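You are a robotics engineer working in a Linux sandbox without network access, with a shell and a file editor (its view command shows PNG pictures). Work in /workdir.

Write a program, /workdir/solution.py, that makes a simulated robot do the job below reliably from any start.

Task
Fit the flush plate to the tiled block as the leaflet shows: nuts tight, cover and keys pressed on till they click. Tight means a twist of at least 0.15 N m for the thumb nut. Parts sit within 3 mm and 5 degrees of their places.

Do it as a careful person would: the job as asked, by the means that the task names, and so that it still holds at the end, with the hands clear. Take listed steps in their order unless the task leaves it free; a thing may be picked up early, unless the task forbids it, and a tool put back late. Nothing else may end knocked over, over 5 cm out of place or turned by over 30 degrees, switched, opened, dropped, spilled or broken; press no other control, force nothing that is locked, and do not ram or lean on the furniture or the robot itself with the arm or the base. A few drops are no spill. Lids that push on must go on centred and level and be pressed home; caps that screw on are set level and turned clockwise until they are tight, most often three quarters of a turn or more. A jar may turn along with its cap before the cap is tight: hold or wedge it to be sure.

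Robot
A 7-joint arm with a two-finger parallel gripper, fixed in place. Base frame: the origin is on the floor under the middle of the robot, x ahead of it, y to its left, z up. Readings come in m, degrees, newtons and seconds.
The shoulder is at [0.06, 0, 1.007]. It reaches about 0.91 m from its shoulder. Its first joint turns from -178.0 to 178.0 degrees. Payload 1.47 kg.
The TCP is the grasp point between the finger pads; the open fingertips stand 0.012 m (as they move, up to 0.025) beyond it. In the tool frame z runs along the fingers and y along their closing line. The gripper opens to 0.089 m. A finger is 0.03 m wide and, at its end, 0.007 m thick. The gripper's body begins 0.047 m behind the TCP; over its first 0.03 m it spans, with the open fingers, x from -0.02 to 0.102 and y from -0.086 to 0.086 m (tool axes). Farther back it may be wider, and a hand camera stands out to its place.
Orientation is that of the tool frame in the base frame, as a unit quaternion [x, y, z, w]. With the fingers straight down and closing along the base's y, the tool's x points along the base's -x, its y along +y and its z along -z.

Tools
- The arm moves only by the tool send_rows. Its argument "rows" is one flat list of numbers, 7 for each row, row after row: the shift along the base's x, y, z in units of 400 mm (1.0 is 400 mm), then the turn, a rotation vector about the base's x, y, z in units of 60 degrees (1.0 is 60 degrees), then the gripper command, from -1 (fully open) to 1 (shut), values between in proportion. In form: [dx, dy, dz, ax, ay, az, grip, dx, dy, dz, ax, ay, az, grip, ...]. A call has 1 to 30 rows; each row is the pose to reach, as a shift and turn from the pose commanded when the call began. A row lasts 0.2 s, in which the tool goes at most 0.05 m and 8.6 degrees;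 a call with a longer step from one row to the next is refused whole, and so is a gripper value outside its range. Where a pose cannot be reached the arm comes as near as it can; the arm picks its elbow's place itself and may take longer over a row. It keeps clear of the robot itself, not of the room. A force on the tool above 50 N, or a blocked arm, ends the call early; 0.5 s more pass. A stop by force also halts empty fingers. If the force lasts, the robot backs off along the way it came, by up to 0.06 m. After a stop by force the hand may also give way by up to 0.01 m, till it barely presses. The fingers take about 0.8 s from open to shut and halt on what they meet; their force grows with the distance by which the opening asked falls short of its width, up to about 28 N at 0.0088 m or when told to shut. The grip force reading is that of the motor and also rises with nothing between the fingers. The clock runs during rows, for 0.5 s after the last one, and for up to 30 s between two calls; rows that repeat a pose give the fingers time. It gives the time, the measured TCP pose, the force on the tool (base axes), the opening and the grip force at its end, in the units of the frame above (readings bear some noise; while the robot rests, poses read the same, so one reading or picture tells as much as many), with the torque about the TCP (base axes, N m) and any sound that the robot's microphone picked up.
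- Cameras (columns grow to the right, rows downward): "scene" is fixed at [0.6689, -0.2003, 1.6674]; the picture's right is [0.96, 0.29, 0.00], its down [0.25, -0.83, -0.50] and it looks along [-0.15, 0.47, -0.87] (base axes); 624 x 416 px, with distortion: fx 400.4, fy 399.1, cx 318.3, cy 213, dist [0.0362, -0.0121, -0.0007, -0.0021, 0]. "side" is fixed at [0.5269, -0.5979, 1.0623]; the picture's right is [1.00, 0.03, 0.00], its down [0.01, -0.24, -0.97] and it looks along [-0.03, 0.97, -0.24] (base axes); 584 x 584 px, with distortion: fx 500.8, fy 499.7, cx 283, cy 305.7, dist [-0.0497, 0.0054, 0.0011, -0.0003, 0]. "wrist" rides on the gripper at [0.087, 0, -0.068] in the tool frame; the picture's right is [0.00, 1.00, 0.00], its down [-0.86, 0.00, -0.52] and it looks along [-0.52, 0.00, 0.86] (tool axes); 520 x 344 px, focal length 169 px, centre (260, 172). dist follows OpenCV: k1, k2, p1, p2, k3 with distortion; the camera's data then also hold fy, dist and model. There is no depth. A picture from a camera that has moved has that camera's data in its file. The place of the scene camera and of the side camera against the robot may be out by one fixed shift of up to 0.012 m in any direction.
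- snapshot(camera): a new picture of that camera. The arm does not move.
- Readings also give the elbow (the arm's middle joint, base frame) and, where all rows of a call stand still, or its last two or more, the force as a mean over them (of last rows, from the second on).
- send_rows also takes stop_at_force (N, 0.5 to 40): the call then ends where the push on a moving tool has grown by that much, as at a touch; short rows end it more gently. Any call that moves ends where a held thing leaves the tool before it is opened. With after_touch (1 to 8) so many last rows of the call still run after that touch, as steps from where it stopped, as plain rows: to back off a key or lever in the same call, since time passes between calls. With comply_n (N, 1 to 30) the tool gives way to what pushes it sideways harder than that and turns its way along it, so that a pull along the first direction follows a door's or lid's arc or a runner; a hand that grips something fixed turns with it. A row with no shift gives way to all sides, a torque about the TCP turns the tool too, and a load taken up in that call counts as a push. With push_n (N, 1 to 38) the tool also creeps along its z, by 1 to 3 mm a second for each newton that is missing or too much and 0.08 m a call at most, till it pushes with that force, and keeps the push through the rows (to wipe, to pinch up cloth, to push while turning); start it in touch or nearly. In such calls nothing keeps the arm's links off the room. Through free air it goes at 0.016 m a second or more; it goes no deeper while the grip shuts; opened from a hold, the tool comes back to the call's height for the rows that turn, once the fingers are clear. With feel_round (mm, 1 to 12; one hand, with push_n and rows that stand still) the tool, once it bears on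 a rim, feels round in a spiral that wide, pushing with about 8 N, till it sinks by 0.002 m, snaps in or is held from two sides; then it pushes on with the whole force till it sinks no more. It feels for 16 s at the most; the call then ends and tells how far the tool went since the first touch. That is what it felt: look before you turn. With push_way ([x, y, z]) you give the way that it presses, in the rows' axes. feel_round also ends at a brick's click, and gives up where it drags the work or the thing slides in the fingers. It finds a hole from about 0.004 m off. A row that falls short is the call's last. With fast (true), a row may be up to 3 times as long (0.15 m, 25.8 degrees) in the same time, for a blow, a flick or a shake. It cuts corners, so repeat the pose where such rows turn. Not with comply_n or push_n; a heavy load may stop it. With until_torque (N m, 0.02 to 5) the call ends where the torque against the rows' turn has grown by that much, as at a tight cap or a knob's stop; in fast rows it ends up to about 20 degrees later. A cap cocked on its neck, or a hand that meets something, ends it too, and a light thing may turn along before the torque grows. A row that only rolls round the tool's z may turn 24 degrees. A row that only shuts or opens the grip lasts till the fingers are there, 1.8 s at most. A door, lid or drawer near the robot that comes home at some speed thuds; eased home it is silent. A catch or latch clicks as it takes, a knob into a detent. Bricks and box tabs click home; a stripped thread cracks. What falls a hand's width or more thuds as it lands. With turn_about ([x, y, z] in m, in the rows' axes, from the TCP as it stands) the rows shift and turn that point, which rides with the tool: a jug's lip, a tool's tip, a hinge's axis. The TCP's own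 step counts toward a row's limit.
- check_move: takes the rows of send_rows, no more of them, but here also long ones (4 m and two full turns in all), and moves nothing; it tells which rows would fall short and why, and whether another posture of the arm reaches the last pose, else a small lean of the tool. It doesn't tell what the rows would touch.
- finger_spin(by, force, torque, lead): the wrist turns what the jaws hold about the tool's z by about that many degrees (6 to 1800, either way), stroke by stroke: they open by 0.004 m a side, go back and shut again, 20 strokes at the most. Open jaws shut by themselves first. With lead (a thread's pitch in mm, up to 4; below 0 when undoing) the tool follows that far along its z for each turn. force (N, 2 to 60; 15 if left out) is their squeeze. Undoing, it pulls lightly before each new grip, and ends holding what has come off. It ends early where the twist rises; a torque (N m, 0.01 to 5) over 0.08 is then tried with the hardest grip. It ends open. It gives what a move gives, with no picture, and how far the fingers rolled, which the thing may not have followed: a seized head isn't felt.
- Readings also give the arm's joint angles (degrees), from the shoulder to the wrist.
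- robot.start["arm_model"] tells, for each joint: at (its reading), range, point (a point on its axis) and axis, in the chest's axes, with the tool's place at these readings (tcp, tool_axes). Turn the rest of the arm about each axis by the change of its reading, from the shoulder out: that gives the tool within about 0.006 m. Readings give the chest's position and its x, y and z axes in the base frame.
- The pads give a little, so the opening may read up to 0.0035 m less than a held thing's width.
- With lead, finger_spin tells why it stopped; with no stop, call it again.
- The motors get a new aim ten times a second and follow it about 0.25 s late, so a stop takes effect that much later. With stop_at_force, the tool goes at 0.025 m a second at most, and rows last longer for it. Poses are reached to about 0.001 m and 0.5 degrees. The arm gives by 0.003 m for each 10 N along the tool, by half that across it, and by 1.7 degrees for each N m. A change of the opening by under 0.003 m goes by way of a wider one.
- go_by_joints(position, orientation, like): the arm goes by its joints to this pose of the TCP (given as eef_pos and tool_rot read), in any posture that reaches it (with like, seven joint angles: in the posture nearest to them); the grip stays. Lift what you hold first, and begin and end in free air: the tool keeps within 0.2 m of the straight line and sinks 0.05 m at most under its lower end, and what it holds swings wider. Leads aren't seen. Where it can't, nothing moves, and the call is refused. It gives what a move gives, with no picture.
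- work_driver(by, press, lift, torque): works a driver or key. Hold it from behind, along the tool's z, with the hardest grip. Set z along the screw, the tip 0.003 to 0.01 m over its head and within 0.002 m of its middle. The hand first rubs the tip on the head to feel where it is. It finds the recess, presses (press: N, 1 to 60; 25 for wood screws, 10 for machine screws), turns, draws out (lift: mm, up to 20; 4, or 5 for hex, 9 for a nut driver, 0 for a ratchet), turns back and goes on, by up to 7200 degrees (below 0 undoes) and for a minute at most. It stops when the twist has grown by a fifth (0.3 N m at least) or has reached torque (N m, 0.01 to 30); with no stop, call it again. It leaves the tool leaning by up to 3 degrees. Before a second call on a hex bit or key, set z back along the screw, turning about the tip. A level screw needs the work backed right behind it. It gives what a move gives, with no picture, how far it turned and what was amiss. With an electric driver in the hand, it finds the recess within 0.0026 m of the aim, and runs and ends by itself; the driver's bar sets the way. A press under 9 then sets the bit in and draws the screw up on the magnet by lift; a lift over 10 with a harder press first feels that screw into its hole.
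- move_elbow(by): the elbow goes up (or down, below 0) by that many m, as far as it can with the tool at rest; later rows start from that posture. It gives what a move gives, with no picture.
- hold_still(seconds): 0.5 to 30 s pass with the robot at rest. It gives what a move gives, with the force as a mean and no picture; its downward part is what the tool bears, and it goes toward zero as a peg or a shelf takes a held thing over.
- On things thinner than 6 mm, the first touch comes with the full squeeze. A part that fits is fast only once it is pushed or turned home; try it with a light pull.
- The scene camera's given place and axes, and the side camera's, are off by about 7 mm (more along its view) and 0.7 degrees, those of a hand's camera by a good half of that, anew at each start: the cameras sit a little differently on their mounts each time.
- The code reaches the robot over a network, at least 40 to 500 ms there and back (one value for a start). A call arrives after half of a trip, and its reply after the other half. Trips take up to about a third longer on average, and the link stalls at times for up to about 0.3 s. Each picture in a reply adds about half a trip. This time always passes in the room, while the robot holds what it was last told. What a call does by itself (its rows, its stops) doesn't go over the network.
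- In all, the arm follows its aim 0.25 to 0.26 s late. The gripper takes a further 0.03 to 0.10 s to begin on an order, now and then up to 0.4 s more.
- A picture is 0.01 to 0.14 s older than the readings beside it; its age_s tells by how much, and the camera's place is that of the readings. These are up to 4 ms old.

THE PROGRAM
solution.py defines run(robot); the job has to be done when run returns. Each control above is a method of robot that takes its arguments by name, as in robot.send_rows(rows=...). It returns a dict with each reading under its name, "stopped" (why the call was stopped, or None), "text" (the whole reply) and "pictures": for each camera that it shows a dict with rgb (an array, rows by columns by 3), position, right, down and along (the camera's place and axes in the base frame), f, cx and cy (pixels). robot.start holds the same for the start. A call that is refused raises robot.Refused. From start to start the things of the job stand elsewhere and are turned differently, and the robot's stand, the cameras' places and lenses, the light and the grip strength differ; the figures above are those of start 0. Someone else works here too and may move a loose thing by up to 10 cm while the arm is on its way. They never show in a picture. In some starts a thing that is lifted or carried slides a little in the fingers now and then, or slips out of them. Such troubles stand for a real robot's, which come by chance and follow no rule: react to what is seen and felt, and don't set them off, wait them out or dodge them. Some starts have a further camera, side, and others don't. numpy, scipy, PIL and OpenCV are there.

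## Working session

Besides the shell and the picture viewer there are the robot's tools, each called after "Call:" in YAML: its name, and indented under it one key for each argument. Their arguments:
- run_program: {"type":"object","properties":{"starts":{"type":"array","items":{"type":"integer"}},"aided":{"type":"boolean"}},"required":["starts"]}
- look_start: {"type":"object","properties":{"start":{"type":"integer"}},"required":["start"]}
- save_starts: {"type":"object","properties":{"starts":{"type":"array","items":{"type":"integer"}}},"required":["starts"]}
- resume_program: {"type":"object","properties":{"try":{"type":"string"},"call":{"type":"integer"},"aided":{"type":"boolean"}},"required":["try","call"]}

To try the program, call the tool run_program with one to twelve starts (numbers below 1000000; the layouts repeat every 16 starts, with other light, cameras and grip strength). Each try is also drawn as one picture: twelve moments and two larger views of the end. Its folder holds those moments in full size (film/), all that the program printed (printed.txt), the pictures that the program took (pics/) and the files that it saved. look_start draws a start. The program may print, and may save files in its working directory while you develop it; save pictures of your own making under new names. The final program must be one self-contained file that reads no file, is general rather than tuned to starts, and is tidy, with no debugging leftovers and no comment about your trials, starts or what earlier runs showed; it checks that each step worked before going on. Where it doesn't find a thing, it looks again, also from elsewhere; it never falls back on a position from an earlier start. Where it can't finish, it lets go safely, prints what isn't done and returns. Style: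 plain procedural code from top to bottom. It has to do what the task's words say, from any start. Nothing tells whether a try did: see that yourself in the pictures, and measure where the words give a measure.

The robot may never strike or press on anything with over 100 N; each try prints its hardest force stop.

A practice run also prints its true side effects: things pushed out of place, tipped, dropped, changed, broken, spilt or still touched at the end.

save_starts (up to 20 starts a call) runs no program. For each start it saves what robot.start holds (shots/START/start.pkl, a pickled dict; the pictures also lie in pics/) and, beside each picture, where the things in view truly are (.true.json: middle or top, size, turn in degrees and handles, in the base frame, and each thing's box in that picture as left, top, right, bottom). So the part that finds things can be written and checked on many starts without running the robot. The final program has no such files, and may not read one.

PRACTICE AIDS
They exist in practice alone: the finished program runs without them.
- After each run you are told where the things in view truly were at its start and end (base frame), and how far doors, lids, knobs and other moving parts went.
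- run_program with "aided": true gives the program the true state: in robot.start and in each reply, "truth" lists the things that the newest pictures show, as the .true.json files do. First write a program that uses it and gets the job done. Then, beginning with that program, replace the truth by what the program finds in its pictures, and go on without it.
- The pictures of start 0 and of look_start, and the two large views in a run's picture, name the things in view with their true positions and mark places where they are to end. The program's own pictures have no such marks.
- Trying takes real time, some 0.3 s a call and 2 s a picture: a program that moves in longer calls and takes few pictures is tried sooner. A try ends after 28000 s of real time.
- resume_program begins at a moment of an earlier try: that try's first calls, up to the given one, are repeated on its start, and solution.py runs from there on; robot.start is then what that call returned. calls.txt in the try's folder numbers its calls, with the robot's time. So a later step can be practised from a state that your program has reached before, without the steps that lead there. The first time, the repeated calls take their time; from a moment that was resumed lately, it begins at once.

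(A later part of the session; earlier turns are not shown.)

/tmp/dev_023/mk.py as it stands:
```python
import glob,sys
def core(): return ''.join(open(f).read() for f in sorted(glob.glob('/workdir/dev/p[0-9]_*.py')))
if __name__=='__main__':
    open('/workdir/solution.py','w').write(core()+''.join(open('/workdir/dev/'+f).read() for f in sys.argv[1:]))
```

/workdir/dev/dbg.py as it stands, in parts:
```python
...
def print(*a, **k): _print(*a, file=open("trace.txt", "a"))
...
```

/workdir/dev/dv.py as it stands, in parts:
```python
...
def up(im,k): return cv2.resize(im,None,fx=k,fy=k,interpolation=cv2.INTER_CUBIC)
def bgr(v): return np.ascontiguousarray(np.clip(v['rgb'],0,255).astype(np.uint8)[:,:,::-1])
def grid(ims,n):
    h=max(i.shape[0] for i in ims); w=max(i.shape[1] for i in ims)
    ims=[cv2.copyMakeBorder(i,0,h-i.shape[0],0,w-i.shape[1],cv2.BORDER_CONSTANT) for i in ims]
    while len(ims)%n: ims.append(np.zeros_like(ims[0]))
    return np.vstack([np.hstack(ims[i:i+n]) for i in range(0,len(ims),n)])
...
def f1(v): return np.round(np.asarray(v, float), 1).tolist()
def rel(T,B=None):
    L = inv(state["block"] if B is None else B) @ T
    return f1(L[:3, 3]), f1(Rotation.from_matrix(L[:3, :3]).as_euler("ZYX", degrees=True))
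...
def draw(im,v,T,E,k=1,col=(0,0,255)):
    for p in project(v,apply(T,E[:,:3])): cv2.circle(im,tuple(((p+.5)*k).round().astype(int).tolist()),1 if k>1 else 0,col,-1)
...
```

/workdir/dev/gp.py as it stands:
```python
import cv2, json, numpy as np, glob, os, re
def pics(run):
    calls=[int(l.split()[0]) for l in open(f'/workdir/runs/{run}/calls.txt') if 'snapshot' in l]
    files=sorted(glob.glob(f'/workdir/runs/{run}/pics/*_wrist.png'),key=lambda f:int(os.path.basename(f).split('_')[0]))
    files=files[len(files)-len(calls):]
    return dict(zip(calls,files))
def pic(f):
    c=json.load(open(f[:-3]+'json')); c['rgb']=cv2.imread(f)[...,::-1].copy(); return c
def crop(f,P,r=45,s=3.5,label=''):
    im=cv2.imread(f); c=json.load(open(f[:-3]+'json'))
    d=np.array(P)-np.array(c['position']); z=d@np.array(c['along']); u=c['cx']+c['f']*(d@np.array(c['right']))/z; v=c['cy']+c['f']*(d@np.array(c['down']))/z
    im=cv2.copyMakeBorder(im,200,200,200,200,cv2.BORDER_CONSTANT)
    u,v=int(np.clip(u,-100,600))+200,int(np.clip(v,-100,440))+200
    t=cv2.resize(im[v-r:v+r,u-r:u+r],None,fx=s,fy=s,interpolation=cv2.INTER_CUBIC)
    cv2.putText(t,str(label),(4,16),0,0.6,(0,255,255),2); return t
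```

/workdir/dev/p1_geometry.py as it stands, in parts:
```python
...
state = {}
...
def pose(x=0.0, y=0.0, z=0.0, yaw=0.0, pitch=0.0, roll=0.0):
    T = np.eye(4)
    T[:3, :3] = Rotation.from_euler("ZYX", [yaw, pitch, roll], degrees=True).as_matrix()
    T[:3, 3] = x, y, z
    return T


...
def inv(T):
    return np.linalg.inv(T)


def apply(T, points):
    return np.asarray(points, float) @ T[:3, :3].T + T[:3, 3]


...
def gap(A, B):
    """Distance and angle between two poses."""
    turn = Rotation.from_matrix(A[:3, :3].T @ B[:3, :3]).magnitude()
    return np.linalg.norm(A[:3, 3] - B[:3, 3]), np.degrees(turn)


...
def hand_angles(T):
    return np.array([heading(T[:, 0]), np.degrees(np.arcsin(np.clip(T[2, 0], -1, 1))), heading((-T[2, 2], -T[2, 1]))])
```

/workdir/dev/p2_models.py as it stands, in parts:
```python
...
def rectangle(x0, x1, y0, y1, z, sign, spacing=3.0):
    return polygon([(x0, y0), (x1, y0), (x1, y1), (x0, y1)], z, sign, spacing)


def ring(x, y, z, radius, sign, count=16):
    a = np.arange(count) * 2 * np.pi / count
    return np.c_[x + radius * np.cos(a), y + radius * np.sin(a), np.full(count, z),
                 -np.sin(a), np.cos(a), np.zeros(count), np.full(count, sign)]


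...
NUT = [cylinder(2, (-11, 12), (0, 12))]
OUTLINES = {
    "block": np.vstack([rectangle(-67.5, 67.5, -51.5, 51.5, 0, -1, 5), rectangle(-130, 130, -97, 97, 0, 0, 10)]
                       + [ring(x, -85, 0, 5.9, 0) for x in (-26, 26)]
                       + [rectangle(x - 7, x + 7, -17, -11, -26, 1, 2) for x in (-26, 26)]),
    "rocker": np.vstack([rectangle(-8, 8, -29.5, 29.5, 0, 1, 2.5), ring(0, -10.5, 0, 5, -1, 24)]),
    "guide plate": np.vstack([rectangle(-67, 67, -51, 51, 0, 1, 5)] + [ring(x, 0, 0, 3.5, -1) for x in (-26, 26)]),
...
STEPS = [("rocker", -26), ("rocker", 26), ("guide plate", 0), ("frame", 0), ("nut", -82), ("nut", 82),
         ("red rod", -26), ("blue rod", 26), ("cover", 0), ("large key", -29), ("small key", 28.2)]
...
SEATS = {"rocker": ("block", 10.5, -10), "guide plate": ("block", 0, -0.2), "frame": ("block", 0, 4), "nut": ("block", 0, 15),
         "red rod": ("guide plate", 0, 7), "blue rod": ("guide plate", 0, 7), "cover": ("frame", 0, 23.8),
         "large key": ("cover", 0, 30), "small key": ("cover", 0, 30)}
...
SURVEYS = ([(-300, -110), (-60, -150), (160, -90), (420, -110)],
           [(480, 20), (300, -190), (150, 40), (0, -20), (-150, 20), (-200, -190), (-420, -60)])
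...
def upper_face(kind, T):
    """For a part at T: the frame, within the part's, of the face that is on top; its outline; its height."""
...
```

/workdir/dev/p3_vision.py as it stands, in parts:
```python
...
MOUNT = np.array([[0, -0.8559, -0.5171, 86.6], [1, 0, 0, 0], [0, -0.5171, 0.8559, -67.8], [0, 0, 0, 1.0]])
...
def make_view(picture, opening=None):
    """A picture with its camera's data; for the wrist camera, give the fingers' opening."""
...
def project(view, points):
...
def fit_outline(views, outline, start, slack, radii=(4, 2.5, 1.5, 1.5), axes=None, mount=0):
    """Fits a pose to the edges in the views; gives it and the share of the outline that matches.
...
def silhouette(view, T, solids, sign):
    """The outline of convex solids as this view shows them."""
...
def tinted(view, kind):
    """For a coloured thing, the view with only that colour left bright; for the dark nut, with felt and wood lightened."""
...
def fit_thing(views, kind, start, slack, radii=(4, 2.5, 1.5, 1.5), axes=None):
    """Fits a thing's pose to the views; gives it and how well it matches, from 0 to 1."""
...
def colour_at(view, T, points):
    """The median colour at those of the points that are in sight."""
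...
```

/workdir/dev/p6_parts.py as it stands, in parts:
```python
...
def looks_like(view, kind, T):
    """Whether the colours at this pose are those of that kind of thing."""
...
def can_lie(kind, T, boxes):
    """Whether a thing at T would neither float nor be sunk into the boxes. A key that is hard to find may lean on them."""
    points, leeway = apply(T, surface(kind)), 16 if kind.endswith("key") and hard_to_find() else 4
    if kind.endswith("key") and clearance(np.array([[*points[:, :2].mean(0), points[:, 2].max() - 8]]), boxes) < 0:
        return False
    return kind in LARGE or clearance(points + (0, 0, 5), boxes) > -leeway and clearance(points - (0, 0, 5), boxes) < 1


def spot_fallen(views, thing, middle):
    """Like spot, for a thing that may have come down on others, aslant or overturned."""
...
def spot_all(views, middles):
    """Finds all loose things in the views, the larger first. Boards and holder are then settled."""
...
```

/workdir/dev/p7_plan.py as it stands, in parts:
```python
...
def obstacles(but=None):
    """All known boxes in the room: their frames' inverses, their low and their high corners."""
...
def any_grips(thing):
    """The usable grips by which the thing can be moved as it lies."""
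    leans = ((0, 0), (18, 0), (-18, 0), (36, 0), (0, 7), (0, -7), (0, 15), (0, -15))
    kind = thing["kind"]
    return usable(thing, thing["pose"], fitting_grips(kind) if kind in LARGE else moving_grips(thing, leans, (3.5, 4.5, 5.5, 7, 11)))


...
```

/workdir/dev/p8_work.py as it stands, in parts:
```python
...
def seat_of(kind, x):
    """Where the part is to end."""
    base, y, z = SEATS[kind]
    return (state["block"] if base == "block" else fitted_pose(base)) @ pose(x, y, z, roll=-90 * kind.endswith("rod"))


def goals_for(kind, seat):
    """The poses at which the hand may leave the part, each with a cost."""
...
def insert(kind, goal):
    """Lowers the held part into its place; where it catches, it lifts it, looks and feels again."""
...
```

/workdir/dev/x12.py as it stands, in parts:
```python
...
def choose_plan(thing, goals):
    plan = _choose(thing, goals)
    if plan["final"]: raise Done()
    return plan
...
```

View /tmp/a.png

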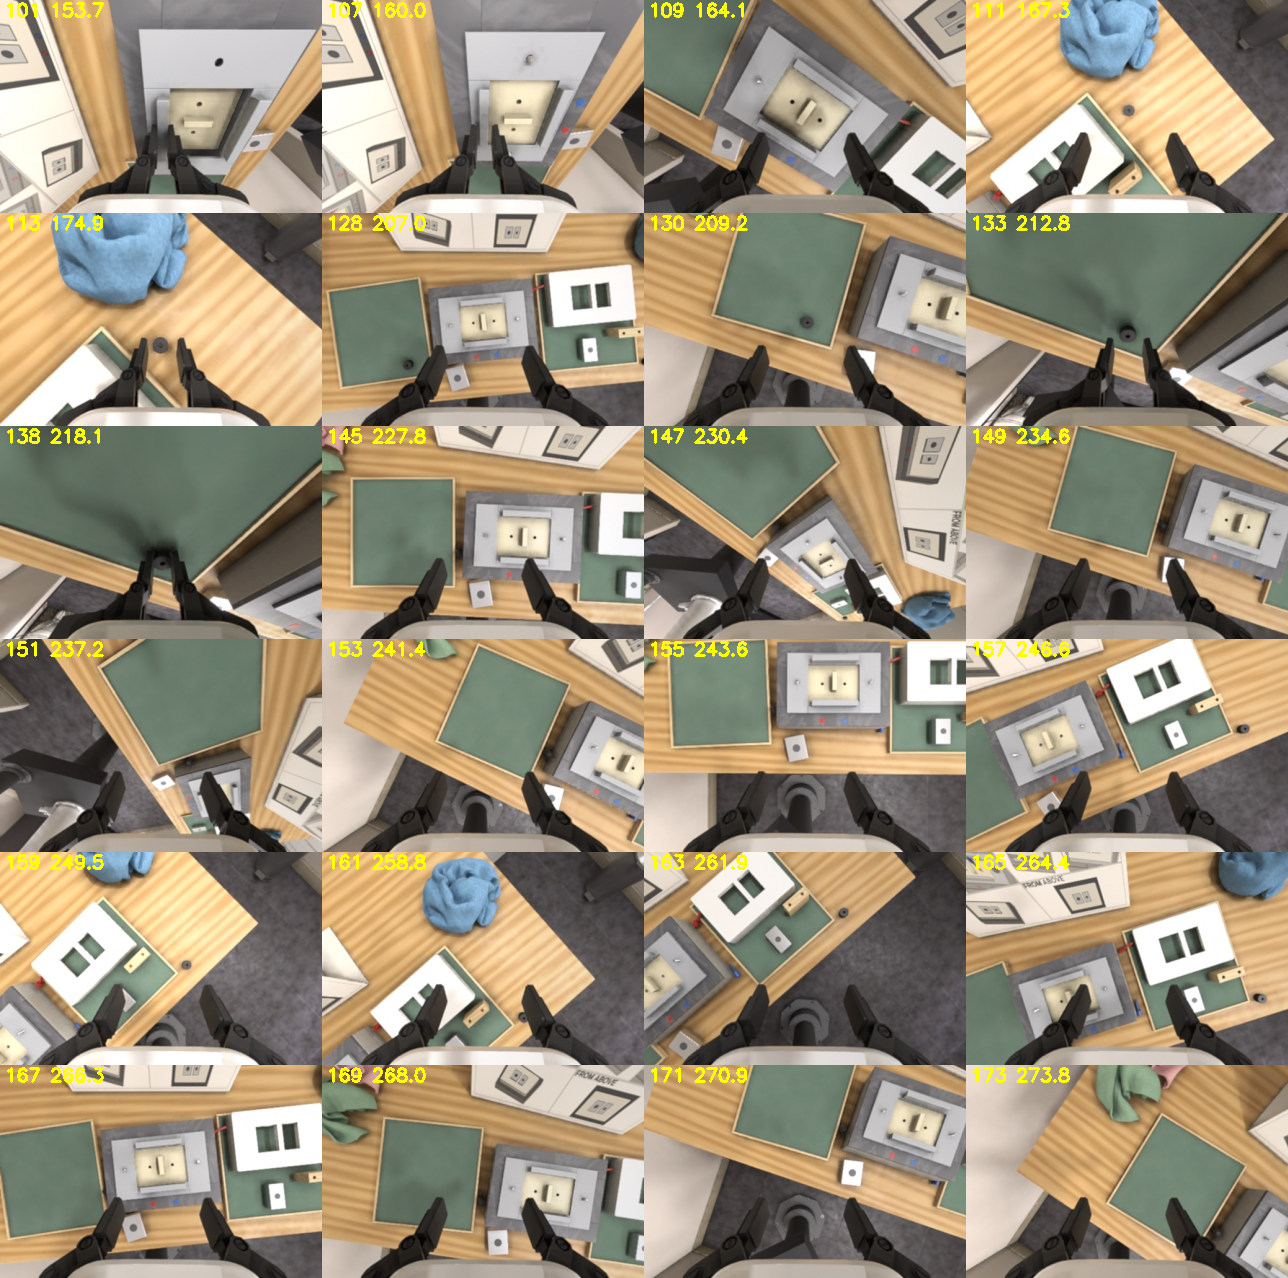

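```bash
rm -f /tmp/a.png; cd /workdir/dev; cat > /tmp/v.py <<'E'
import sys; sys.path.insert(0,'/workdir/dev')
from gp import *
P=pics('045_start2013')
Q=(0.388,0.446,0.751)
rows=[]
for k,f in P.items():
    if k<140: continue
    c=json.load(open(f[:-3]+'json')); d=np.array(Q)-np.array(c['position']); z=d@np.array(c['along'])
    if z<=0: continue
    u=c['cx']+c['f']*(d@np.array(c['right']))/z; v=c['cy']+c['f']*(d@np.array(c['down']))/z
    if 20<u<500 and 20<v<260 and np.linalg.norm(d)<0.33: rows.append(k)
print(len(rows),rows)
tiles=[crop(P[k],Q,r=24,s=4.4,label=k) for k in rows[:30]]
tiles=[(255*(t/255.)**0.65).astype(np.uint8) for t in tiles]
while len(tiles)%6: tiles.append(tiles[0]*0)
cv2.imwrite('/tmp/a.png',np.vstack([np.hstack(tiles[i:i+6]) for i in range(0,len(tiles),6)]))
E
python3 /tmp/v.py; cat dbg.py; cat x9.py; cat x15.py; cat mk.py; cat t50.py
```

```text
175 [145, 147, 149, 151, 153, 155, 167, 169, 171, 175, 177, 182, 184, 186, 188, 190, 192, 194, 206, 208, 210, 214, 221, 223, 225, 230, 242, 244, 246, 252, 254, 259, 261, 265, 267, 269, 271, 285, 287, 289, 293, 300, 302, 304, 308, 310, 312, 314, 326, 328, 330, 334, 336, 341, 343, 345, 347, 349, 351, 353, 365, 367, 369, 373, 380, 382, 384, 388, 390, 402, 404, 406, 410, 412, 417, 419, 423, 425, 427, 429, 441, 443, 445, 449, 456, 458, 460, 462, 464, 468, 480, 482, 484, 488, 490, 495, 497, 499, 501, 503, 505, 507, 519, 521, 523, 527, 534, 536, 538, 540, 542, 544, 556, 558, 560, 566, 568, 573, 575, 579, 581, 583, 585, 599, 601, 603, 607, 614, 616, 618, 624, 626, 631, 633, 635, 637, 639, 641, 653, 655, 657, 661, 663, 668, 672, 674, 676, 688, 690, 692, 696, 703, 705, 707, 709, 711, 723, 725, 727, 731, 733, 738, 740, 742, 744, 751, 753, 755, 757, 759, 761, 773, 775, 777, 781]
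import warnings; warnings.simplefilter("ignore")
import pickle, time, traceback
_print = print
def print(*a, **k): _print(*a, file=open("trace.txt", "a"))
KEEP = ("searches", "mount", "calibrated", "block", "table", "grey", "tool", "aim", "grip", "opening", "things", "offsets", "held", "arm", "chest", "width")
RNG = np.random.default_rng()
class Logged:
    """dev only: logs calls and saves pictures"""
    def __init__(self, robot):
        self.robot, self.start, self.Refused, self.n = robot, robot.start, robot.Refused, 0
    def __getattr__(self, name):
        def call(**kw):
            try:
                if name == "send_rows" and state.get("inject") and state["held"] and len(kw["rows"]) > 41 and "stop_at_force" not in kw:
                    rows = np.array(kw["rows"]).reshape(-1, 7); state["inject"] -= 1
                    k = RNG.integers(1, len(rows))
                    if state.get("edge"):
                        t = np.linspace(0, len(rows) - 1, 200); fine = np.array([np.interp(t, np.arange(len(rows)), c) for c in rows.T]).T
                        p = abs(apply(inv(state["block"]), state["aim"][:3, 3] + 400 * fine[:, :3])[:, :2]) - (130, 97)
                        j = np.argmin(abs(p.max(1) - RNG.uniform(-12, 30))); k = int(t[j]) + 1
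                        rows = np.vstack([rows[:k], [fine[j]] * 4]); k += 1
                    rows = rows[:k + 3]; rows[k:, 6] = max(-1, 1 - 2 * (state["opening"] + 7) / 89)
                    self.robot.send_rows(rows=rows.ravel().tolist()); self.n += 1
                    r = dict(self.robot.send_rows(rows=[0, 0, 0, 0, 0, 0, 1.0]), stopped="INJECTED drop at row %d of %d" % (k, len(kw["rows"]) // 7))
                else:
                    r = getattr(self.robot, name)(**kw)
            except self.Refused as e:
                open("log.txt", "a").write("REFUSED %s %s\n" % (name, e)); raise
            self.n += 1
            short = {k: (len(v) // 7 if k == "rows" else v) for k, v in kw.items()}
            with open("log.txt", "a") as f:
                f.write("#%d %s %s [%s]\n" % (self.n, name, short, state.get("tag")))
                if name != "snapshot":
                    f.write("   " + r["text"].split("truth")[0].replace("\n", " | ")[:1100] + "\n")
            if "heard" in r["text"]: print("   HEARD", self.n, name, r.get("heard"))
            if name == "snapshot":
                state["truth"] = r.get("truth")
                rec = dict(n=self.n, pic=r["pictures"][kw["camera"]], w=state["opening"], truth=r.get("truth"), tag=state.get("tag"), t=state["reply"]["time_s"], eef=state["reply"]["eef_pos"],
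                           st={k: v for k, v in state.items() if k in KEEP})
                self.k = getattr(self.__dict__.get("kk"), "real", 0); self.kk = self.k + 1
                with open("shots%02d.pkl" % (self.k // 50), "ab") as f: pickle.dump(rec, f)
            return r
        return call
def f1(v): return np.round(np.asarray(v, float), 1).tolist()
def rel(T):
    L = inv(state["block"]) @ T
    return f1(L[:3, 3]), f1(Rotation.from_matrix(L[:3, :3]).as_euler("ZYX", degrees=True))
def trace(*a):
    r = state["reply"]
    a = [("%s %s" % rel(x)) if isinstance(x, np.ndarray) and x.shape == (4, 4) else round(float(x), 2) if isinstance(x, (float, np.floating)) else x for x in a]
    print("#%d %.0fs" % (state["robot"].n, r["time_s"]), *a, "| tcp", rel(state["tool"])[0] if "block" in state else r["eef_pos"], "F", f1(state["force"]), "w", f1(state["opening"]), (r["stopped"] or "")[:40], r.get("heard", ""))
TN={"rocker":"rocker","guide plate":"guide plate","frame":"mounting frame","nut":"thumb nut","red rod":"push rod","blue rod":"push rod","cover":"cover plate","large key":"large flush key","small key":"small flush key"}
def tc(t): return 1000 * np.array(t["centre"]) + np.mean(state["offsets"], 0)
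def truth(kind=None, near=None):
    for t in state.get("truth") or []:
        if (t["name"] == TN[kind] if kind else t["name"] in TN.values()) and (near is None or np.linalg.norm(tc(t) - near[:3, 3]) < 30):
            print("   truth", t["name"], f1(apply(inv(state["block"]), tc(t))), "yaw", f1(wrap(t["yaw"] - heading(state["block"][:, 0]))), "tilt", t["tilt"], "z", f1(1000 * np.array(t["foot_top_z"]) - 786))
def held_truth(thing, T):
    k = thing["kind"]
    mid = apply(T, {"rocker": (0, 0, -8), "guide plate": (0, 0, 3.1), "frame": (0, 0, 3.5), "nut": (0, 0, -5.5), "cover": (0, 0, -11.9)}.get(k, (0, 14, 0) if "rod" in k else (0, 0, -8)))
    ts = [t for t in state.get("truth") or [] if t["name"] == TN[k]]
    if not ts: return ()
    t = min(ts, key=lambda t: np.linalg.norm(tc(t) - mid))
    return "TRUE", f1(state["tool"][:3, :3].T @ (tc(t) - mid)), "tilt", t["tilt"]
def give_up_early(reason):
    state.setdefault("troubles", []).append((state.get("step"), reason[:60]))
    if state["troubles"].count(state["troubles"][-1]) >= 4: raise RuntimeError("often: " + reason)
def save(label):
    d = {k: v for k, v in state.items() if k not in ("robot", "reply")}; d["n"] = state["robot"].n
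    pickle.dump(d, open("state_%s_%d.pkl" % (label, d["n"]), "wb"))
def begin(robot, resume=None):
    robot = Logged(robot)
    if resume:
        state.update(pickle.load(open("/workdir/runs/" + resume, "rb")), robot=robot); robot.n = state["n"]
        aim = state["aim"]
        note(robot.start if "eef_pos" in robot.start else robot.hold_still(seconds=0.5), aim)
    else:
        set_up(robot)


_run, _fit_part, _survey = run, fit_part, survey
def fit_part(kind, x):
    state.update(step=state.get("step", -1) + 1, tag=kind); save("step%d" % state["step"]); trace("STEP", state["step"], kind, 0)
    try:
        _fit_part(kind, x)
    except BaseException:
        print(traceback.format_exc()[-900:]); trace("STEPFAIL", kind); raise
def survey():
    _survey()
    print("survey:", *["%s %s;" % (t["kind"], rel(t["pose"])[0] if t["pose"] is not None else None) for t in state["things"]])
def give_up_early(reason):
    state.setdefault("troubles", []).append((state.get("step"), reason[:40]))
    if state["troubles"].count(state["troubles"][-1]) >= 5: raise RuntimeError("five times: " + reason)
def run(robot):
    _run(Logged(robot))
    trace("END"); truth()
    _print(open("trace.txt").read().count("BY ROWS"), [l for l in open("trace.txt") if l.startswith(("Stopped", "The "))], state.get("troubles"))
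def run(robot):
    nut = robot.start["time_s"] < 600
    begin(robot, "042_start165/state_step5_190.pkl" if nut else "042_start165/state_step9_520.pkl")
    kind, x = ("nut", 82) if nut else ("large key", -29)
    state["robot"].n = 206 if nut else 537
    state.update(inject=0, edge=0, grip=89); note(robot.start)
    loose = [t for t in state["things"] if t["kind"] == kind and not t["settled"]]
    thing = min(loose, key=lambda t: np.inf if t["pose"] is None else gap(t["pose"], seat_of(kind, x))[0])
    for t in loose: t["settled"] = t is not thing
    thing.update(pose=None, way=[apply(state["block"], (-157, -78, 0) if nut else (140, -51, 0))])
    try:
        fit_part(kind, x); unwind(); look_down(state["block"][:3, 3], 260); trace("END"); truth()
    except Exception:
        print(traceback.format_exc()[-900:])
    _print(state.get("troubles"))
def give_up_early(reason):
    state.setdefault("troubles", []).append(reason[:40])
    if len(state["troubles"]) >= 9: raise RuntimeError("often: " + reason)
import ast,glob,sys
DEV=('trace','truth','give_up_early')
def core(): return ''.join(open(f).read() for f in sorted(glob.glob('/workdir/dev/p[0-9]_*.py')))
def tidy():
    src=core(); drop=set(); keep=set()
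    for node in ast.walk(ast.parse(src)):
        if isinstance(node,ast.Expr) and isinstance(node.value,ast.Call) and getattr(node.value.func,'id','') in DEV:
            drop|=set(range(node.lineno,node.end_lineno+1))
    out=''.join(l for i,l in enumerate(src.splitlines(True),1) if i not in drop)
    ast.parse(out); assert not any(w+'(' in out for w in DEV+('f1','held_truth'))
    return out
if __name__=='__main__':
    open('/workdir/solution.py','w').write(core()+''.join(open('/workdir/dev/'+f).read() for f in sys.argv[1:]) if sys.argv[1:] else tidy())
import re,glob,sys,collections,numpy as np
G={'rocker':-10,'guide plate':-0.2,'frame':4,'nut':21,'cover':23.8,'large key':30,'small key':30}
D=collections.defaultdict(list); U=collections.defaultdict(list)
for run in sys.argv[1:]:
  for f in glob.glob('/workdir/runs/%s_start*/trace.txt'%run):
    for l in open(f):
        m=re.search(r'STEP \d+ (.*?) [01] \|',l)
        if m: k=m[1]
        m=re.search(r'(lowered|felt) \[\S+ \S+ (\S+)\]',l)
        if m and k in G: D[k].append(float(m[2])-G[k])
        m=re.search(r'measured (.*?) \[.*?\] \[.*?\] (\S+) off (\S+) (\S+) (\S+)',l)
        if m: U[m[1]].append((float(m[3]),float(m[4])))
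for k,v in D.items():
    v=np.sort(v); print(k,'n',len(v),'low %.1f med %.1f'%(v[0],np.median(v[v<3])),'above 0.5:',*['%.1f'%x for x in v[(v>0.5)&(v<7)]])
for k,v in U.items():
    v=np.array(v); print(k,'across',np.sort(v[:,0])[-4:],'up',np.sort(v[:,1])[[0,-3,-2,-1]])
```

View /tmp/a.png

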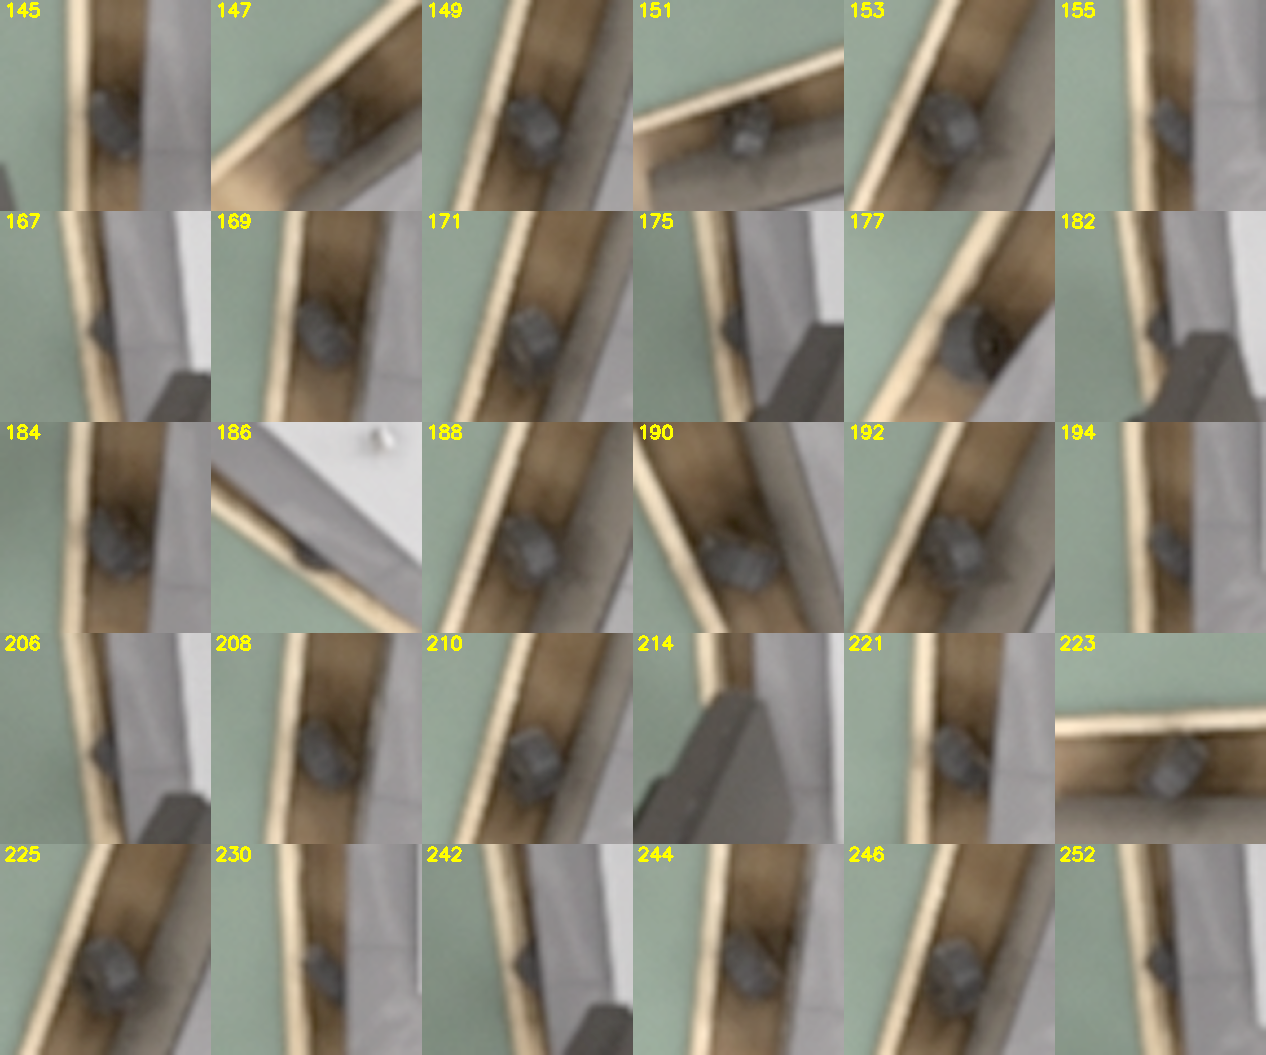

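```bash
cd /workdir/dev; grep -l s1011 *.py; for f in $(grep -l s1011 *.py); do echo "== $f"; cat $f; done | head -120; cat dv.py | head -50; nproc
```

```text
r1.py
r2.py
x13.py
== r1.py
from dv import *
from gp import pics,pic
F=pics('039_start1011'); N=sorted(F)
def trace(*a): print(*[rel(x) if isinstance(x,np.ndarray) and x.shape==(4,4) else round(float(x),2) if isinstance(x,float) else x for x in a])
state.update(mount=MOUNT,calibrated=False,things=[])
views=[make_view(pic(F[n]),89) for n in N[:6]]
block,q=fit_outline(views,OUTLINES['block'],pose(491,414,786,-45),(8,8,8,0,0,3),(10,8,6,4,3,2,1.5,1.5),mount=1)
grey=np.mean([colour_at(v,block,rectangle(-110,110,-68,75,0,0,10)[:,:3]) for v in views],0)
state.update(block=block,calibrated=True,table=block[2,3]-46,grey=grey); print(q,block[:3,3],grey)
sv=[make_view(pic(F[n]),89) for n in N[6:10]]
kinds=["board","board","holder"]+[k for k,_ in STEPS]
state['things']=[{"kind":k,"pose":None,"settled":False,"failed":[],"missed":[]} for k in kinds]
spot_all(sv,[apply(block,(x,y,-46)) for x,y in SURVEYS[0]])
for t in state['things']: print(t['kind'],None if t['pose'] is None else rel(t['pose']))
for t,(k,x) in zip(state['things'][3:-1],STEPS):
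    base,y,z=SEATS[k]; t.update(settled=True,pose=block@pose(x,y,z,roll=-90*k.endswith('rod')))
state['things'][-1]['pose']=None
pickle.dump(dict(state),open('s1011.pkl','wb'))
th=state['things'][-1]
print('true',f1(apply(inv(block),(584,295,754))))
for a,b in ((319,321),(323,325)):
    vs=[make_view(pic(F[n]),89) for n in (a,b)]
    print(a,b,rel(vs[0]['camera'])[0],rel(vs[1]['camera'])[0])
    import io,contextlib
    buf=io.StringIO()
    with contextlib.redirect_stdout(buf): fo=spot_fallen(vs,th,np.array([584,295,754.]))
    L=buf.getvalue().splitlines()
    import re
    for l in sorted(L,key=lambda l:-float(l.split()[-3]))[:8]: print('  ',l)
    print(len(fo))
== r2.py
import dv
from dv import *
from gp import pics,pic
F=pics('039_start1011'); N=sorted(F)
L=[]
dv.trace=lambda *a: L.append(a)
state.update(pickle.load(open('s1011.pkl','rb'))); th=state['things'][-1]
for a,b in ((319,321),(323,325)):
    vs=[make_view(pic(F[n]),89) for n in (a,b)]
    L.clear(); fo=spot_fallen(vs,th,np.array([584,295,754.]))
    for l in sorted(L,key=lambda l:-l[3])[:8]: print('  ',l[1],rel(l[2]),round(l[3],2),l[4],l[5])
    print(len(fo))
# truth by hand
vs=[make_view(pic(F[n]),89) for n in (319,321,323,325,327,329)]
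for p in (15,20,25,30):
    T0=state['block']@pose(149.7,-18.5,-32,0,180-p,0)@pose(z=8)
    T,q=fit_thing(vs,'small key',T0,(4,4,6,6,6,4),(6,4,3,2,1.5,1.5),pose(*T0[:3,3])); print(p,rel(T),q,[round(fit_thing([v],'small key',T,(0.01,)*6,(1.5,1.5))[1],2) for v in vs])
face,edge,_=upper_face('small key',T)
print([f1(colour_at(v,T,apply(face,ring(0,0,0,3,0)[:,:3]))/state['grey']*10) for v in vs])
ims=[]
for v in vs:
    im=up(bgr(v),4); draw(im,v,T,box_points(BOXES['small key'][0],999),4,(0,255,0)); draw(im,v,T@face,edge,4)
    u,w=(project(v,T[:3,3][None])[0]*4).astype(int); im=cv2.copyMakeBorder(im,200,200,200,200,0); ims.append(im[w+40:w+360,u+40:u+360])
cv2.imwrite('/tmp/a.png',grid(ims,3))
== x13.py
def run(robot):
    robot = Logged(robot); robot.n = 316
    start = robot.start
    state.update(pickle.load(open("/workdir/dev/s1011.pkl", "rb")))
    old = pickle.load(open("/workdir/runs/038_start145/state_step0_22.pkl", "rb"))
    state.update(robot=robot, arm=start.get("arm_model", old["arm"]), chest=pose(*(1000 * np.array(start["chest position"]))), grip=89, offsets=[np.zeros(3)], held=None, sounds=[], tag="small key")
    note(start); snapshot(); del state["offsets"][0]; note(robot.hold_still(seconds=0.5))
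    for t in state["things"]: t["searches"] = 0
    state["things"][-1].update(way=[apply(state["block"], (106, -33, 0))])
    try:
        fit_part("small key", 28.2); unwind(); look_down(state["block"][:3, 3], 260); trace("END"); truth()
    except Exception:
        print(traceback.format_exc()[-900:])
    _print(state.get("troubles"))
import warnings; warnings.simplefilter("ignore")
import mk,pickle,json,time,glob,sys
exec(mk.core())
np.set_printoptions(precision=2,suppress=True,linewidth=200)
def shots(run):
    out=[]
    for name in sorted(glob.glob(f'/workdir/runs/{run}/shots*.pkl')):
      with open(name,'rb') as f:
        while True:
            try: out.append(pickle.load(f))
            except EOFError: break
    return out
def up(im,k): return cv2.resize(im,None,fx=k,fy=k,interpolation=cv2.INTER_CUBIC)
def bgr(v): return np.ascontiguousarray(np.clip(v['rgb'],0,255).astype(np.uint8)[:,:,::-1])
def grid(ims,n):
    h=max(i.shape[0] for i in ims); w=max(i.shape[1] for i in ims)
    ims=[cv2.copyMakeBorder(i,0,h-i.shape[0],0,w-i.shape[1],cv2.BORDER_CONSTANT) for i in ims]
    while len(ims)%n: ims.append(np.zeros_like(ims[0]))
    return np.vstack([np.hstack(ims[i:i+n]) for i in range(0,len(ims),n)])
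def V(s,st=None):
    state.update(st or s['st']); return make_view(s['pic'],s['w'])
def f1(v): return np.round(np.asarray(v, float), 1).tolist()
def rel(T,B=None):
    L = inv(state["block"] if B is None else B) @ T
    return f1(L[:3, 3]), f1(Rotation.from_matrix(L[:3, :3]).as_euler("ZYX", degrees=True))
NAMES={'rocker':'rocker','push rod':'rod','guide plate':'guide plate','mounting frame':'frame','thumb nut':'nut','cover plate':'cover','large flush key':'large key','small flush key':'small key','rocker board':'board','key board':'board'}
def truths(S):
    T={}
    for s in S:
        for t in s['truth'] or []:
            if t['name'] in NAMES: T[t['name'],tuple(t['centre'])]=t
    return list(T.values())
def tpose(t):
    c=np.array(t['centre'])*1000
    if t['name']=='push rod': return pose(*c,t['yaw'],0,-(t['tilt']-90))@pose(0,-14,0)
    k=NAMES[t['name']]; foot=t['foot_top_z'][0]*1000
    z={'guide plate':foot+4.7,'frame':foot+4,'board':749}.get(k,t['foot_top_z'][1]*1000)
    return pose(c[0],c[1],z,t['yaw'])
def draw(im,v,T,E,k=1,col=(0,0,255)):
    for p in project(v,apply(T,E[:,:3])): cv2.circle(im,tuple(((p+.5)*k).round().astype(int).tolist()),1 if k>1 else 0,col,-1)
VERB=[False]
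def trace(*a):
    if VERB[0]: print('   ',*[rel(x) if isinstance(x,np.ndarray) and x.shape==(4,4) else round(float(x),2) if isinstance(x,(float,np.floating)) else x for x in a])
    return []
def truth(*a): pass
def held_truth(*a): return ()
2
```

```bash
cd /workdir/dev; export OMP_NUM_THREADS=1; grep -n "def spot_fallen" -A32 p5_find.py; cat > r10.py <<'E'
import dv
from dv import *
from gp import pics,pic
F=pics('045_start2013'); N=sorted(F)
state.update(mount=MOUNT,calibrated=False,things=[],searches=0)
views=[make_view(pic(F[n]),89) for n in N[:6]]
block,q=fit_outline(views,OUTLINES['block'],pose(527,378,786,-45),(8,8,8,0,0,3),(10,8,6,4,3,2,1.5,1.5),mount=1)
grey=np.mean([colour_at(v,block,rectangle(-110,110,-68,75,0,0,10)[:,:3]) for v in views],0)
state.update(block=block,calibrated=True,table=block[2,3]-46,grey=grey); print(q,block[:3,3],grey)
sv=[make_view(pic(F[n]),89) for n in N[6:10]]
kinds=["board","board","holder"]+[k for k,_ in STEPS]
state['things']=[{"kind":k,"pose":None,"settled":False,"failed":[],"missed":[]} for k in kinds]
spot_all(sv,[apply(block,(x,y,-46)) for x,y in SURVEYS[0]])
for t in state['things']: print(t['kind'],None if t['pose'] is None else rel(t['pose']))
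for t,(k,x) in zip(state['things'][3:7],STEPS):
    base,y,z=SEATS[k]; t.update(settled=True,pose=block@pose(x,y,z))
nuts=[t for t in state['things'] if t['kind']=='nut']
th=min(nuts,key=lambda t:np.linalg.norm(t['pose'][:2,3]-(887,69)) if t['pose'] is not None else 0); th['pose']=None
old=pickle.load(open("/workdir/runs/038_start145/state_step0_22.pkl","rb")); state.update(arm=old['arm'],chest=old['chest'])
pickle.dump(dict(state),open('s2013.pkl','wb'))
print('true',f1(apply(inv(block),(388,446,751))), state['things'].index(th) if 0 else '')
E
python3 r10.py
```

```text
0.943366951124903 [527.   378.33 786.03] [122.77 119.35 119.3 ]
board ([-296.1, -3.7, -37.1], [2.5, 0.0, 0.0])
board ([295.0, -19.4, -37.1], [0.0, 0.0, 0.0])
holder ([379.7, -64.6, -10.2], [0.1, 0.0, 0.0])
rocker ([-314.4, -193.7, -30.0], [106.1, 0.0, 0.0])
rocker ([-193.1, -80.4, -24.3], [119.2, 0.0, 0.0])
guide plate ([-350.7, -87.3, -35.6], [2.6, 0.0, 0.0])
frame ([-299.3, 58.0, -36.1], [2.5, 0.0, 0.0])
nut ([460.8, -162.0, -35.0], [44.6, 0.0, 0.0])
nut ([473.9, 36.9, -35.0], [44.6, 0.0, 0.0])
red rod ([147.3, 78.1, -39.0], [-69.8, 0.0, 1.0])
blue rod ([136.7, -99.0, -39.0], [-3.8, 0.0, -0.4])
cover ([294.8, 40.6, -16.6], [0.0, 0.0, 0.0])
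large key ([-86.5, -149.6, -29.9], [11.8, 0.0, 0.0])
small key ([282.7, -104.5, -24.2], [0.1, 0.0, 0.0])
true [-146.0, -50.7, -35.0] 
```

```bash
cd /workdir/dev; export OMP_NUM_THREADS=1; grep -n "def spot_fallen" -A30 p*.py | cut -d- -f3- | cut -c1-190; cat > r11.py <<'E'
import dv
from dv import *
from gp import pics,pic
F=pics('045_start2013'); N=sorted(F)
L=[]
dv.trace=lambda *a: L.append(a)
state.update(pickle.load(open('s2013.pkl','rb'))); th=[t for t in state['things'] if t['kind']=='nut' and t['pose'] is None][0]
Q=np.array([388,446,751.])
# truth by hand
vs=[make_view(pic(F[n]),89) for n in (145,147,149,151,153,177,184,190,223)]
best=None
for y in range(0,180,15):
    T0=state['block']@pose(-146,-50.7,-34,y,90,0)@pose(z=5.5)
    T,q=fit_thing(vs,'nut',T0,(4,4,6,6,6,4),(6,4,3,2,1.5,1.5),pose(*T0[:3,3]))
    if best is None or q>best[1]: best=T,q
T,q=best; print(rel(T),'axis',(inv(state['block'])@T)[:3,2],q,[round(fit_thing([v],'nut',T,(0.01,)*6,(1.5,1.5))[1],2) for v in vs],[looks_like(v,'nut',T) for v in vs],can_lie('nut',T,obstacles(th)))
face,edge,_=upper_face('nut',T)
print([f1(colour_at(v,T,apply(face,ring(0,0,0,3,0)[:,:3]))/state['grey']*100) for v in vs])
pickle.dump(T,open('T2013.pkl','wb'))
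for a,b in ((145,147),(149,151),(184,186),(188,190),(221,223)):
    v2=[make_view(pic(F[n]),89) for n in (a,b)]
    L.clear(); fo=spot_fallen(v2,th,Q+(10,10,0))
    print(a,b,len(fo),len(L))
    for l in sorted(L,key=lambda l:gap(l[2],T)[0])[:4]: print('  ',l[1],rel(l[2]),round(l[3],2),l[4:])
th['pose']=T
g=any_grips(th); print('grips',len(g),[(round(x['cost']),x['width'],f1(hand_angles(inv(state['block'])@T@x['pose']))) for x in g[:5]])
try:
    p=choose_plan(th,goals_for('nut',seat_of('nut',-82))); print(p['cost'],p['final'],p['width'],rel(p['goal']))
except Trouble as e: print(e)
ims=[]
for v in vs:
    im=up(bgr(tinted(v,'nut')),6); draw(im,v,T,silhouette(v,T,NUT,-1),6,(0,255,0))
    u,w=(project(v,T[:3,3][None])[0]*6).astype(int); im=cv2.copyMakeBorder(im,200,200,200,200,0); ims.append(im[w+40:w+360,u+40:u+360])
cv2.imwrite('/tmp/a.png',grid(ims,3))
E
rm -f /tmp/a.png; python3 r11.py
```

```text
p6_parts.py:132:def spot_fallen(views, thing, middle):
    """Like spot, for a thing that may have come down on others, aslant or overturned."""
    kind, boxes = thing["kind"], obstacles(thing)
    if kind.endswith("rod"):
        return spot_rods(views, kind, middle, 220)
    view, spacing, found = tinted(views[0], kind), 25 if kind in LARGE else 15, []
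    rests = [resting(kind, pose(middle[0] + x, middle[1] + y, 0, yaw), boxes) for yaw in range(0, SYMMETRY[kind], 30)
             for x, y in itertools.product(range(-100, 101, spacing), repeat=2)]
    rests = [T for T in rests if T[2, 3] < state["table"] + 100]
    levels = {6 * round(T[2, 3] / 6) - HEIGHTS[kind] for T in rests if lean(T) < 5}
    for lie in [(0, 0)] + LIES.get(kind, []):
        face, outline, height = upper_face(kind, pose(0, 0, 0, 0, *lie))
        turn = 90 if any(lie) else SYMMETRY[kind] / 2
        guesses = [one for level in levels for one in search_part(view, outline, pose(*middle[:2], level + height), 130, turn, 8)
                   if can_lie(kind, one[1] @ inv(face), boxes)]
        if height == HEIGHTS[kind]:
            guesses += [one for T in rests if lean(T) >= 5 for one in search_part(view, outline, T, spacing / 2 + 5, min(16, turn), 1)]
        guesses = (top for _, top in sorted(guesses, key=lambda guess: -guess[0]) if not is_another(thing, top @ inv(face)))
        for top in itertools.islice(guesses, 24):
            T, quality = fit_thing(views, kind, top @ inv(face), (4, 4, 6, 6, 6, 4), (6, 4, 3, 2, 1.5, 1.5), top)
            trace("fallen?", lie, T, quality, looks_like(views[0], kind, T), can_lie(kind, T, boxes))
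            if quality > 0.6 and looks_like(views[0], kind, T):
                if not overturned(kind, T):
                    found.append((quality, T))
                elif quality > (0.75 if kind == "nut" else 0.88) and can_lie(kind, T, boxes):
                    found.append((quality - 0.15, T))
    return found


def spot_boards(views):
    """The places where green felt fills a board's outline, each with its merit."""
([-145.1, -46.9, -35.4], [107.2, 86.3, 18.3]) axis [0.02 1.   0.06] 0.4264264264264264 [np.float64(0.48), np.float64(0.3), np.float64(0.5), np.float64(0.24), np.float64(0.38), np.float64(0.35), np.float64(0.41), np.float64(0.3), np.float64(0.41)] [np.True_, np.True_, np.True_, np.True_, np.True_, np.True_, np.True_, np.True_, np.True_] True
[[31.6, 30.9, 29.1], [45.6, 45.4, 43.2], [44.8, 44.1, 43.4], [52.4, 52.0, 51.6], [50.3, 50.7, 49.9], [44.0, 43.1, 40.8], [32.2, 31.5, 30.9], [43.0, 42.5, 42.2], [51.3, 50.1, 49.3]]
145 147 0 37
   (0, 0) ([-143.6, -50.9, -33.9], [44.5, 21.6, 19.5]) 0.32 (np.True_, np.True_)
   (0, 0) ([-146.2, -52.6, -37.6], [44.8, 2.3, -4.2]) 0.44 (np.True_, np.True_)
   (90, 0) ([-138.0, -48.2, -34.8], [-179.9, 82.8, 177.3]) 0.6 (np.False_, np.True_)
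   (90, 0) ([-137.8, -48.0, -33.5], [-169.3, 83.4, -172.0]) 0.59 (np.False_, np.True_)
149 151 0 42
   (90, 0) ([-146.7, -50.5, -37.2], [5.4, 80.4, 2.3]) 0.45 (np.False_, np.True_)
   (0, 0) ([-142.6, -50.8, -34.3], [44.9, 21.9, 24.7]) 0.46 (np.True_, np.True_)
   (0, 0) ([-145.2, -50.4, -31.9], [45.2, 22.4, 22.9]) 0.46 (np.True_, np.True_)
   (0, 0) ([-143.8, -51.5, -28.2], [45.3, -8.4, -5.1]) 0.52 (np.True_, np.True_)
184 186 0 48
   (90, 0) ([-143.7, -47.6, -34.4], [119.2, 86.9, 33.5]) 0.45 (np.True_, np.True_)
   (90, 0) ([-144.2, -48.3, -36.7], [124.5, 87.9, 38.1]) 0.49 (np.True_, np.True_)
   (90, 0) ([-144.7, -49.3, -38.7], [129.5, 88.1, 43.1]) 0.4 (np.True_, np.True_)
   (0, 0) ([-143.9, -50.3, -33.3], [43.8, 19.6, 20.3]) 0.42 (np.True_, np.True_)
188 190 0 43
   (0, 0) ([-144.1, -50.3, -32.1], [44.4, 1.2, 0.4]) 0.4 (np.True_, np.True_)
   (0, 0) ([-145.3, -50.6, -30.1], [44.5, 4.0, 1.6]) 0.45 (np.True_, np.True_)
   (90, 0) ([-148.5, -38.0, -35.3], [-38.4, 88.6, -141.7]) 0.35 (np.False_, np.True_)
   (0, 0) ([-147.6, -50.7, -25.9], [44.5, 0.4, -0.2]) 0.45 (np.True_, np.True_)
221 223 0 47
   (0, 0) ([-144.4, -50.2, -32.3], [43.2, 19.8, 21.0]) 0.42 (np.True_, np.True_)
   (0, 0) ([-144.8, -51.0, -31.9], [44.4, -2.6, 1.3]) 0.5 (np.True_, np.True_)
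   (0, 0) ([-142.4, -53.1, -35.4], [44.7, 1.9, 2.0]) 0.37 (np.True_, np.True_)
   (0, 0) ([-141.9, -54.1, -31.6], [45.1, 0.8, 30.2]) 0.49 (np.True_, np.True_)
grips 60 [(9, 12, [178.9, -0.0, -0.0]), (9, 12, [180.0, -0.0, -0.0]), (10, 12, [178.9, -0.0, -0.0]), (10, 12, [-0.0, 0.0, -0.0]), (10, 12, [180.0, -0.0, -0.0])]
26.634413139213194 False 12 ([-221.7, -100.5, -25.6], [80.0, 86.3, 18.3])
```

View /tmp/a.png

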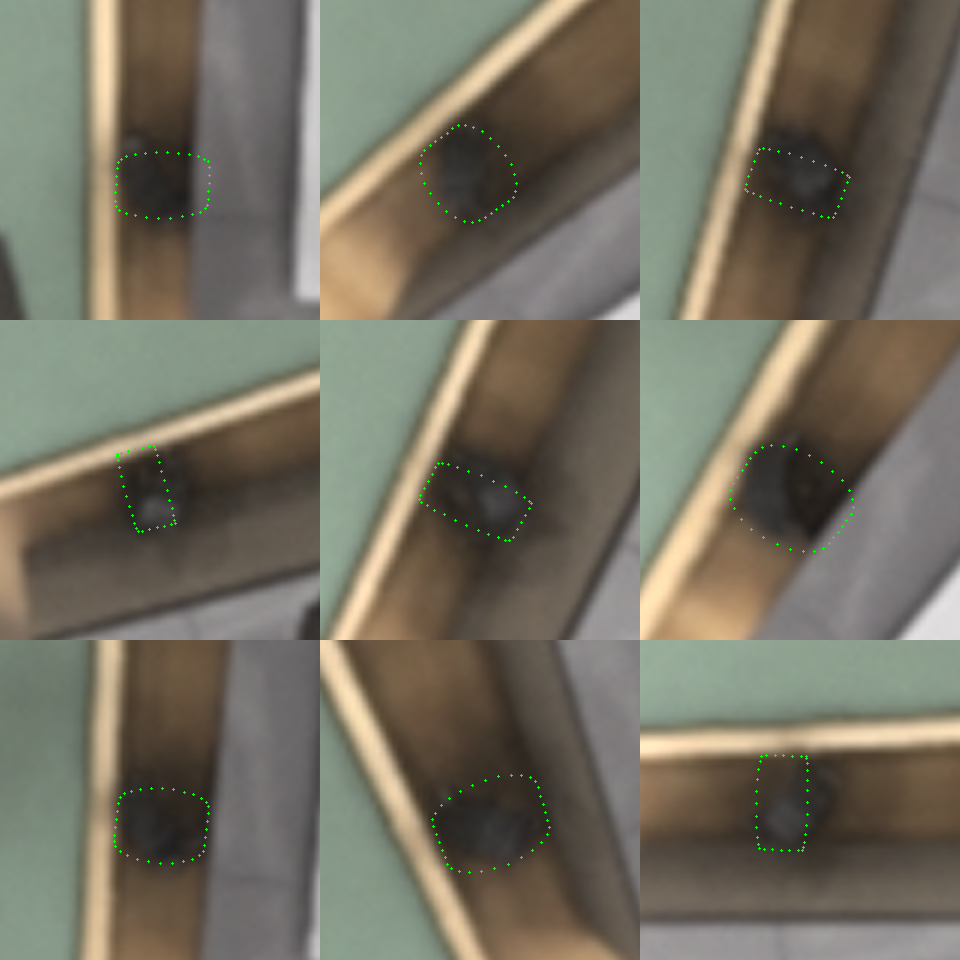

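```bash
cd /workdir/dev; export OMP_NUM_THREADS=1; cat > r12.py <<'E'
import dv
from dv import *
from gp import pics,pic
F=pics('045_start2013'); N=sorted(F)
state.update(pickle.load(open('s2013.pkl','rb')))
Q=np.array([388,446,751.])
vs=[make_view(pic(F[n]),89) for n in (145,149,151,177,184,190,223)]
rows=[]
def crop(img,v):
    im=up(np.clip(img,0,255).astype(np.uint8),5)
    u,w=(project(v,Q[None])[0]*5).astype(int); im=cv2.copyMakeBorder(im,200,200,200,200,0); return im[w+110:w+290,u+110:u+290]
def g3(x): return np.dstack([x]*3)
for mode in range(6):
    for v in vs:
        rgb=v['rgb']*(state['grey'].mean()/state['grey']).astype(np.float32)
        if mode==0: img=v['rgb'][...,::-1]*2.5
        if mode==1: img=g3(tinted(v,'wood')['rgb'][...,0]*3.5)
        if mode==2: img=g3((rgb[...,0]-rgb[...,2])/(rgb.sum(2)+5)*700)
        if mode==3: img=g3((rgb[...,0]-rgb[...,2])*6)
        if mode==4: img=g3((rgb.max(2)-rgb.min(2))/(rgb.sum(2)+5)*700+np.maximum(rgb.mean(2)-60,0)*3)
        if mode==5: img=tinted(v,'nut')['rgb'][...,::-1]*2
        rows.append(crop(img,v))
cv2.imwrite('/tmp/a.png',grid(rows,7))
E
rm -f /tmp/a.png; python3 r12.py
```

```text
(no output)
```

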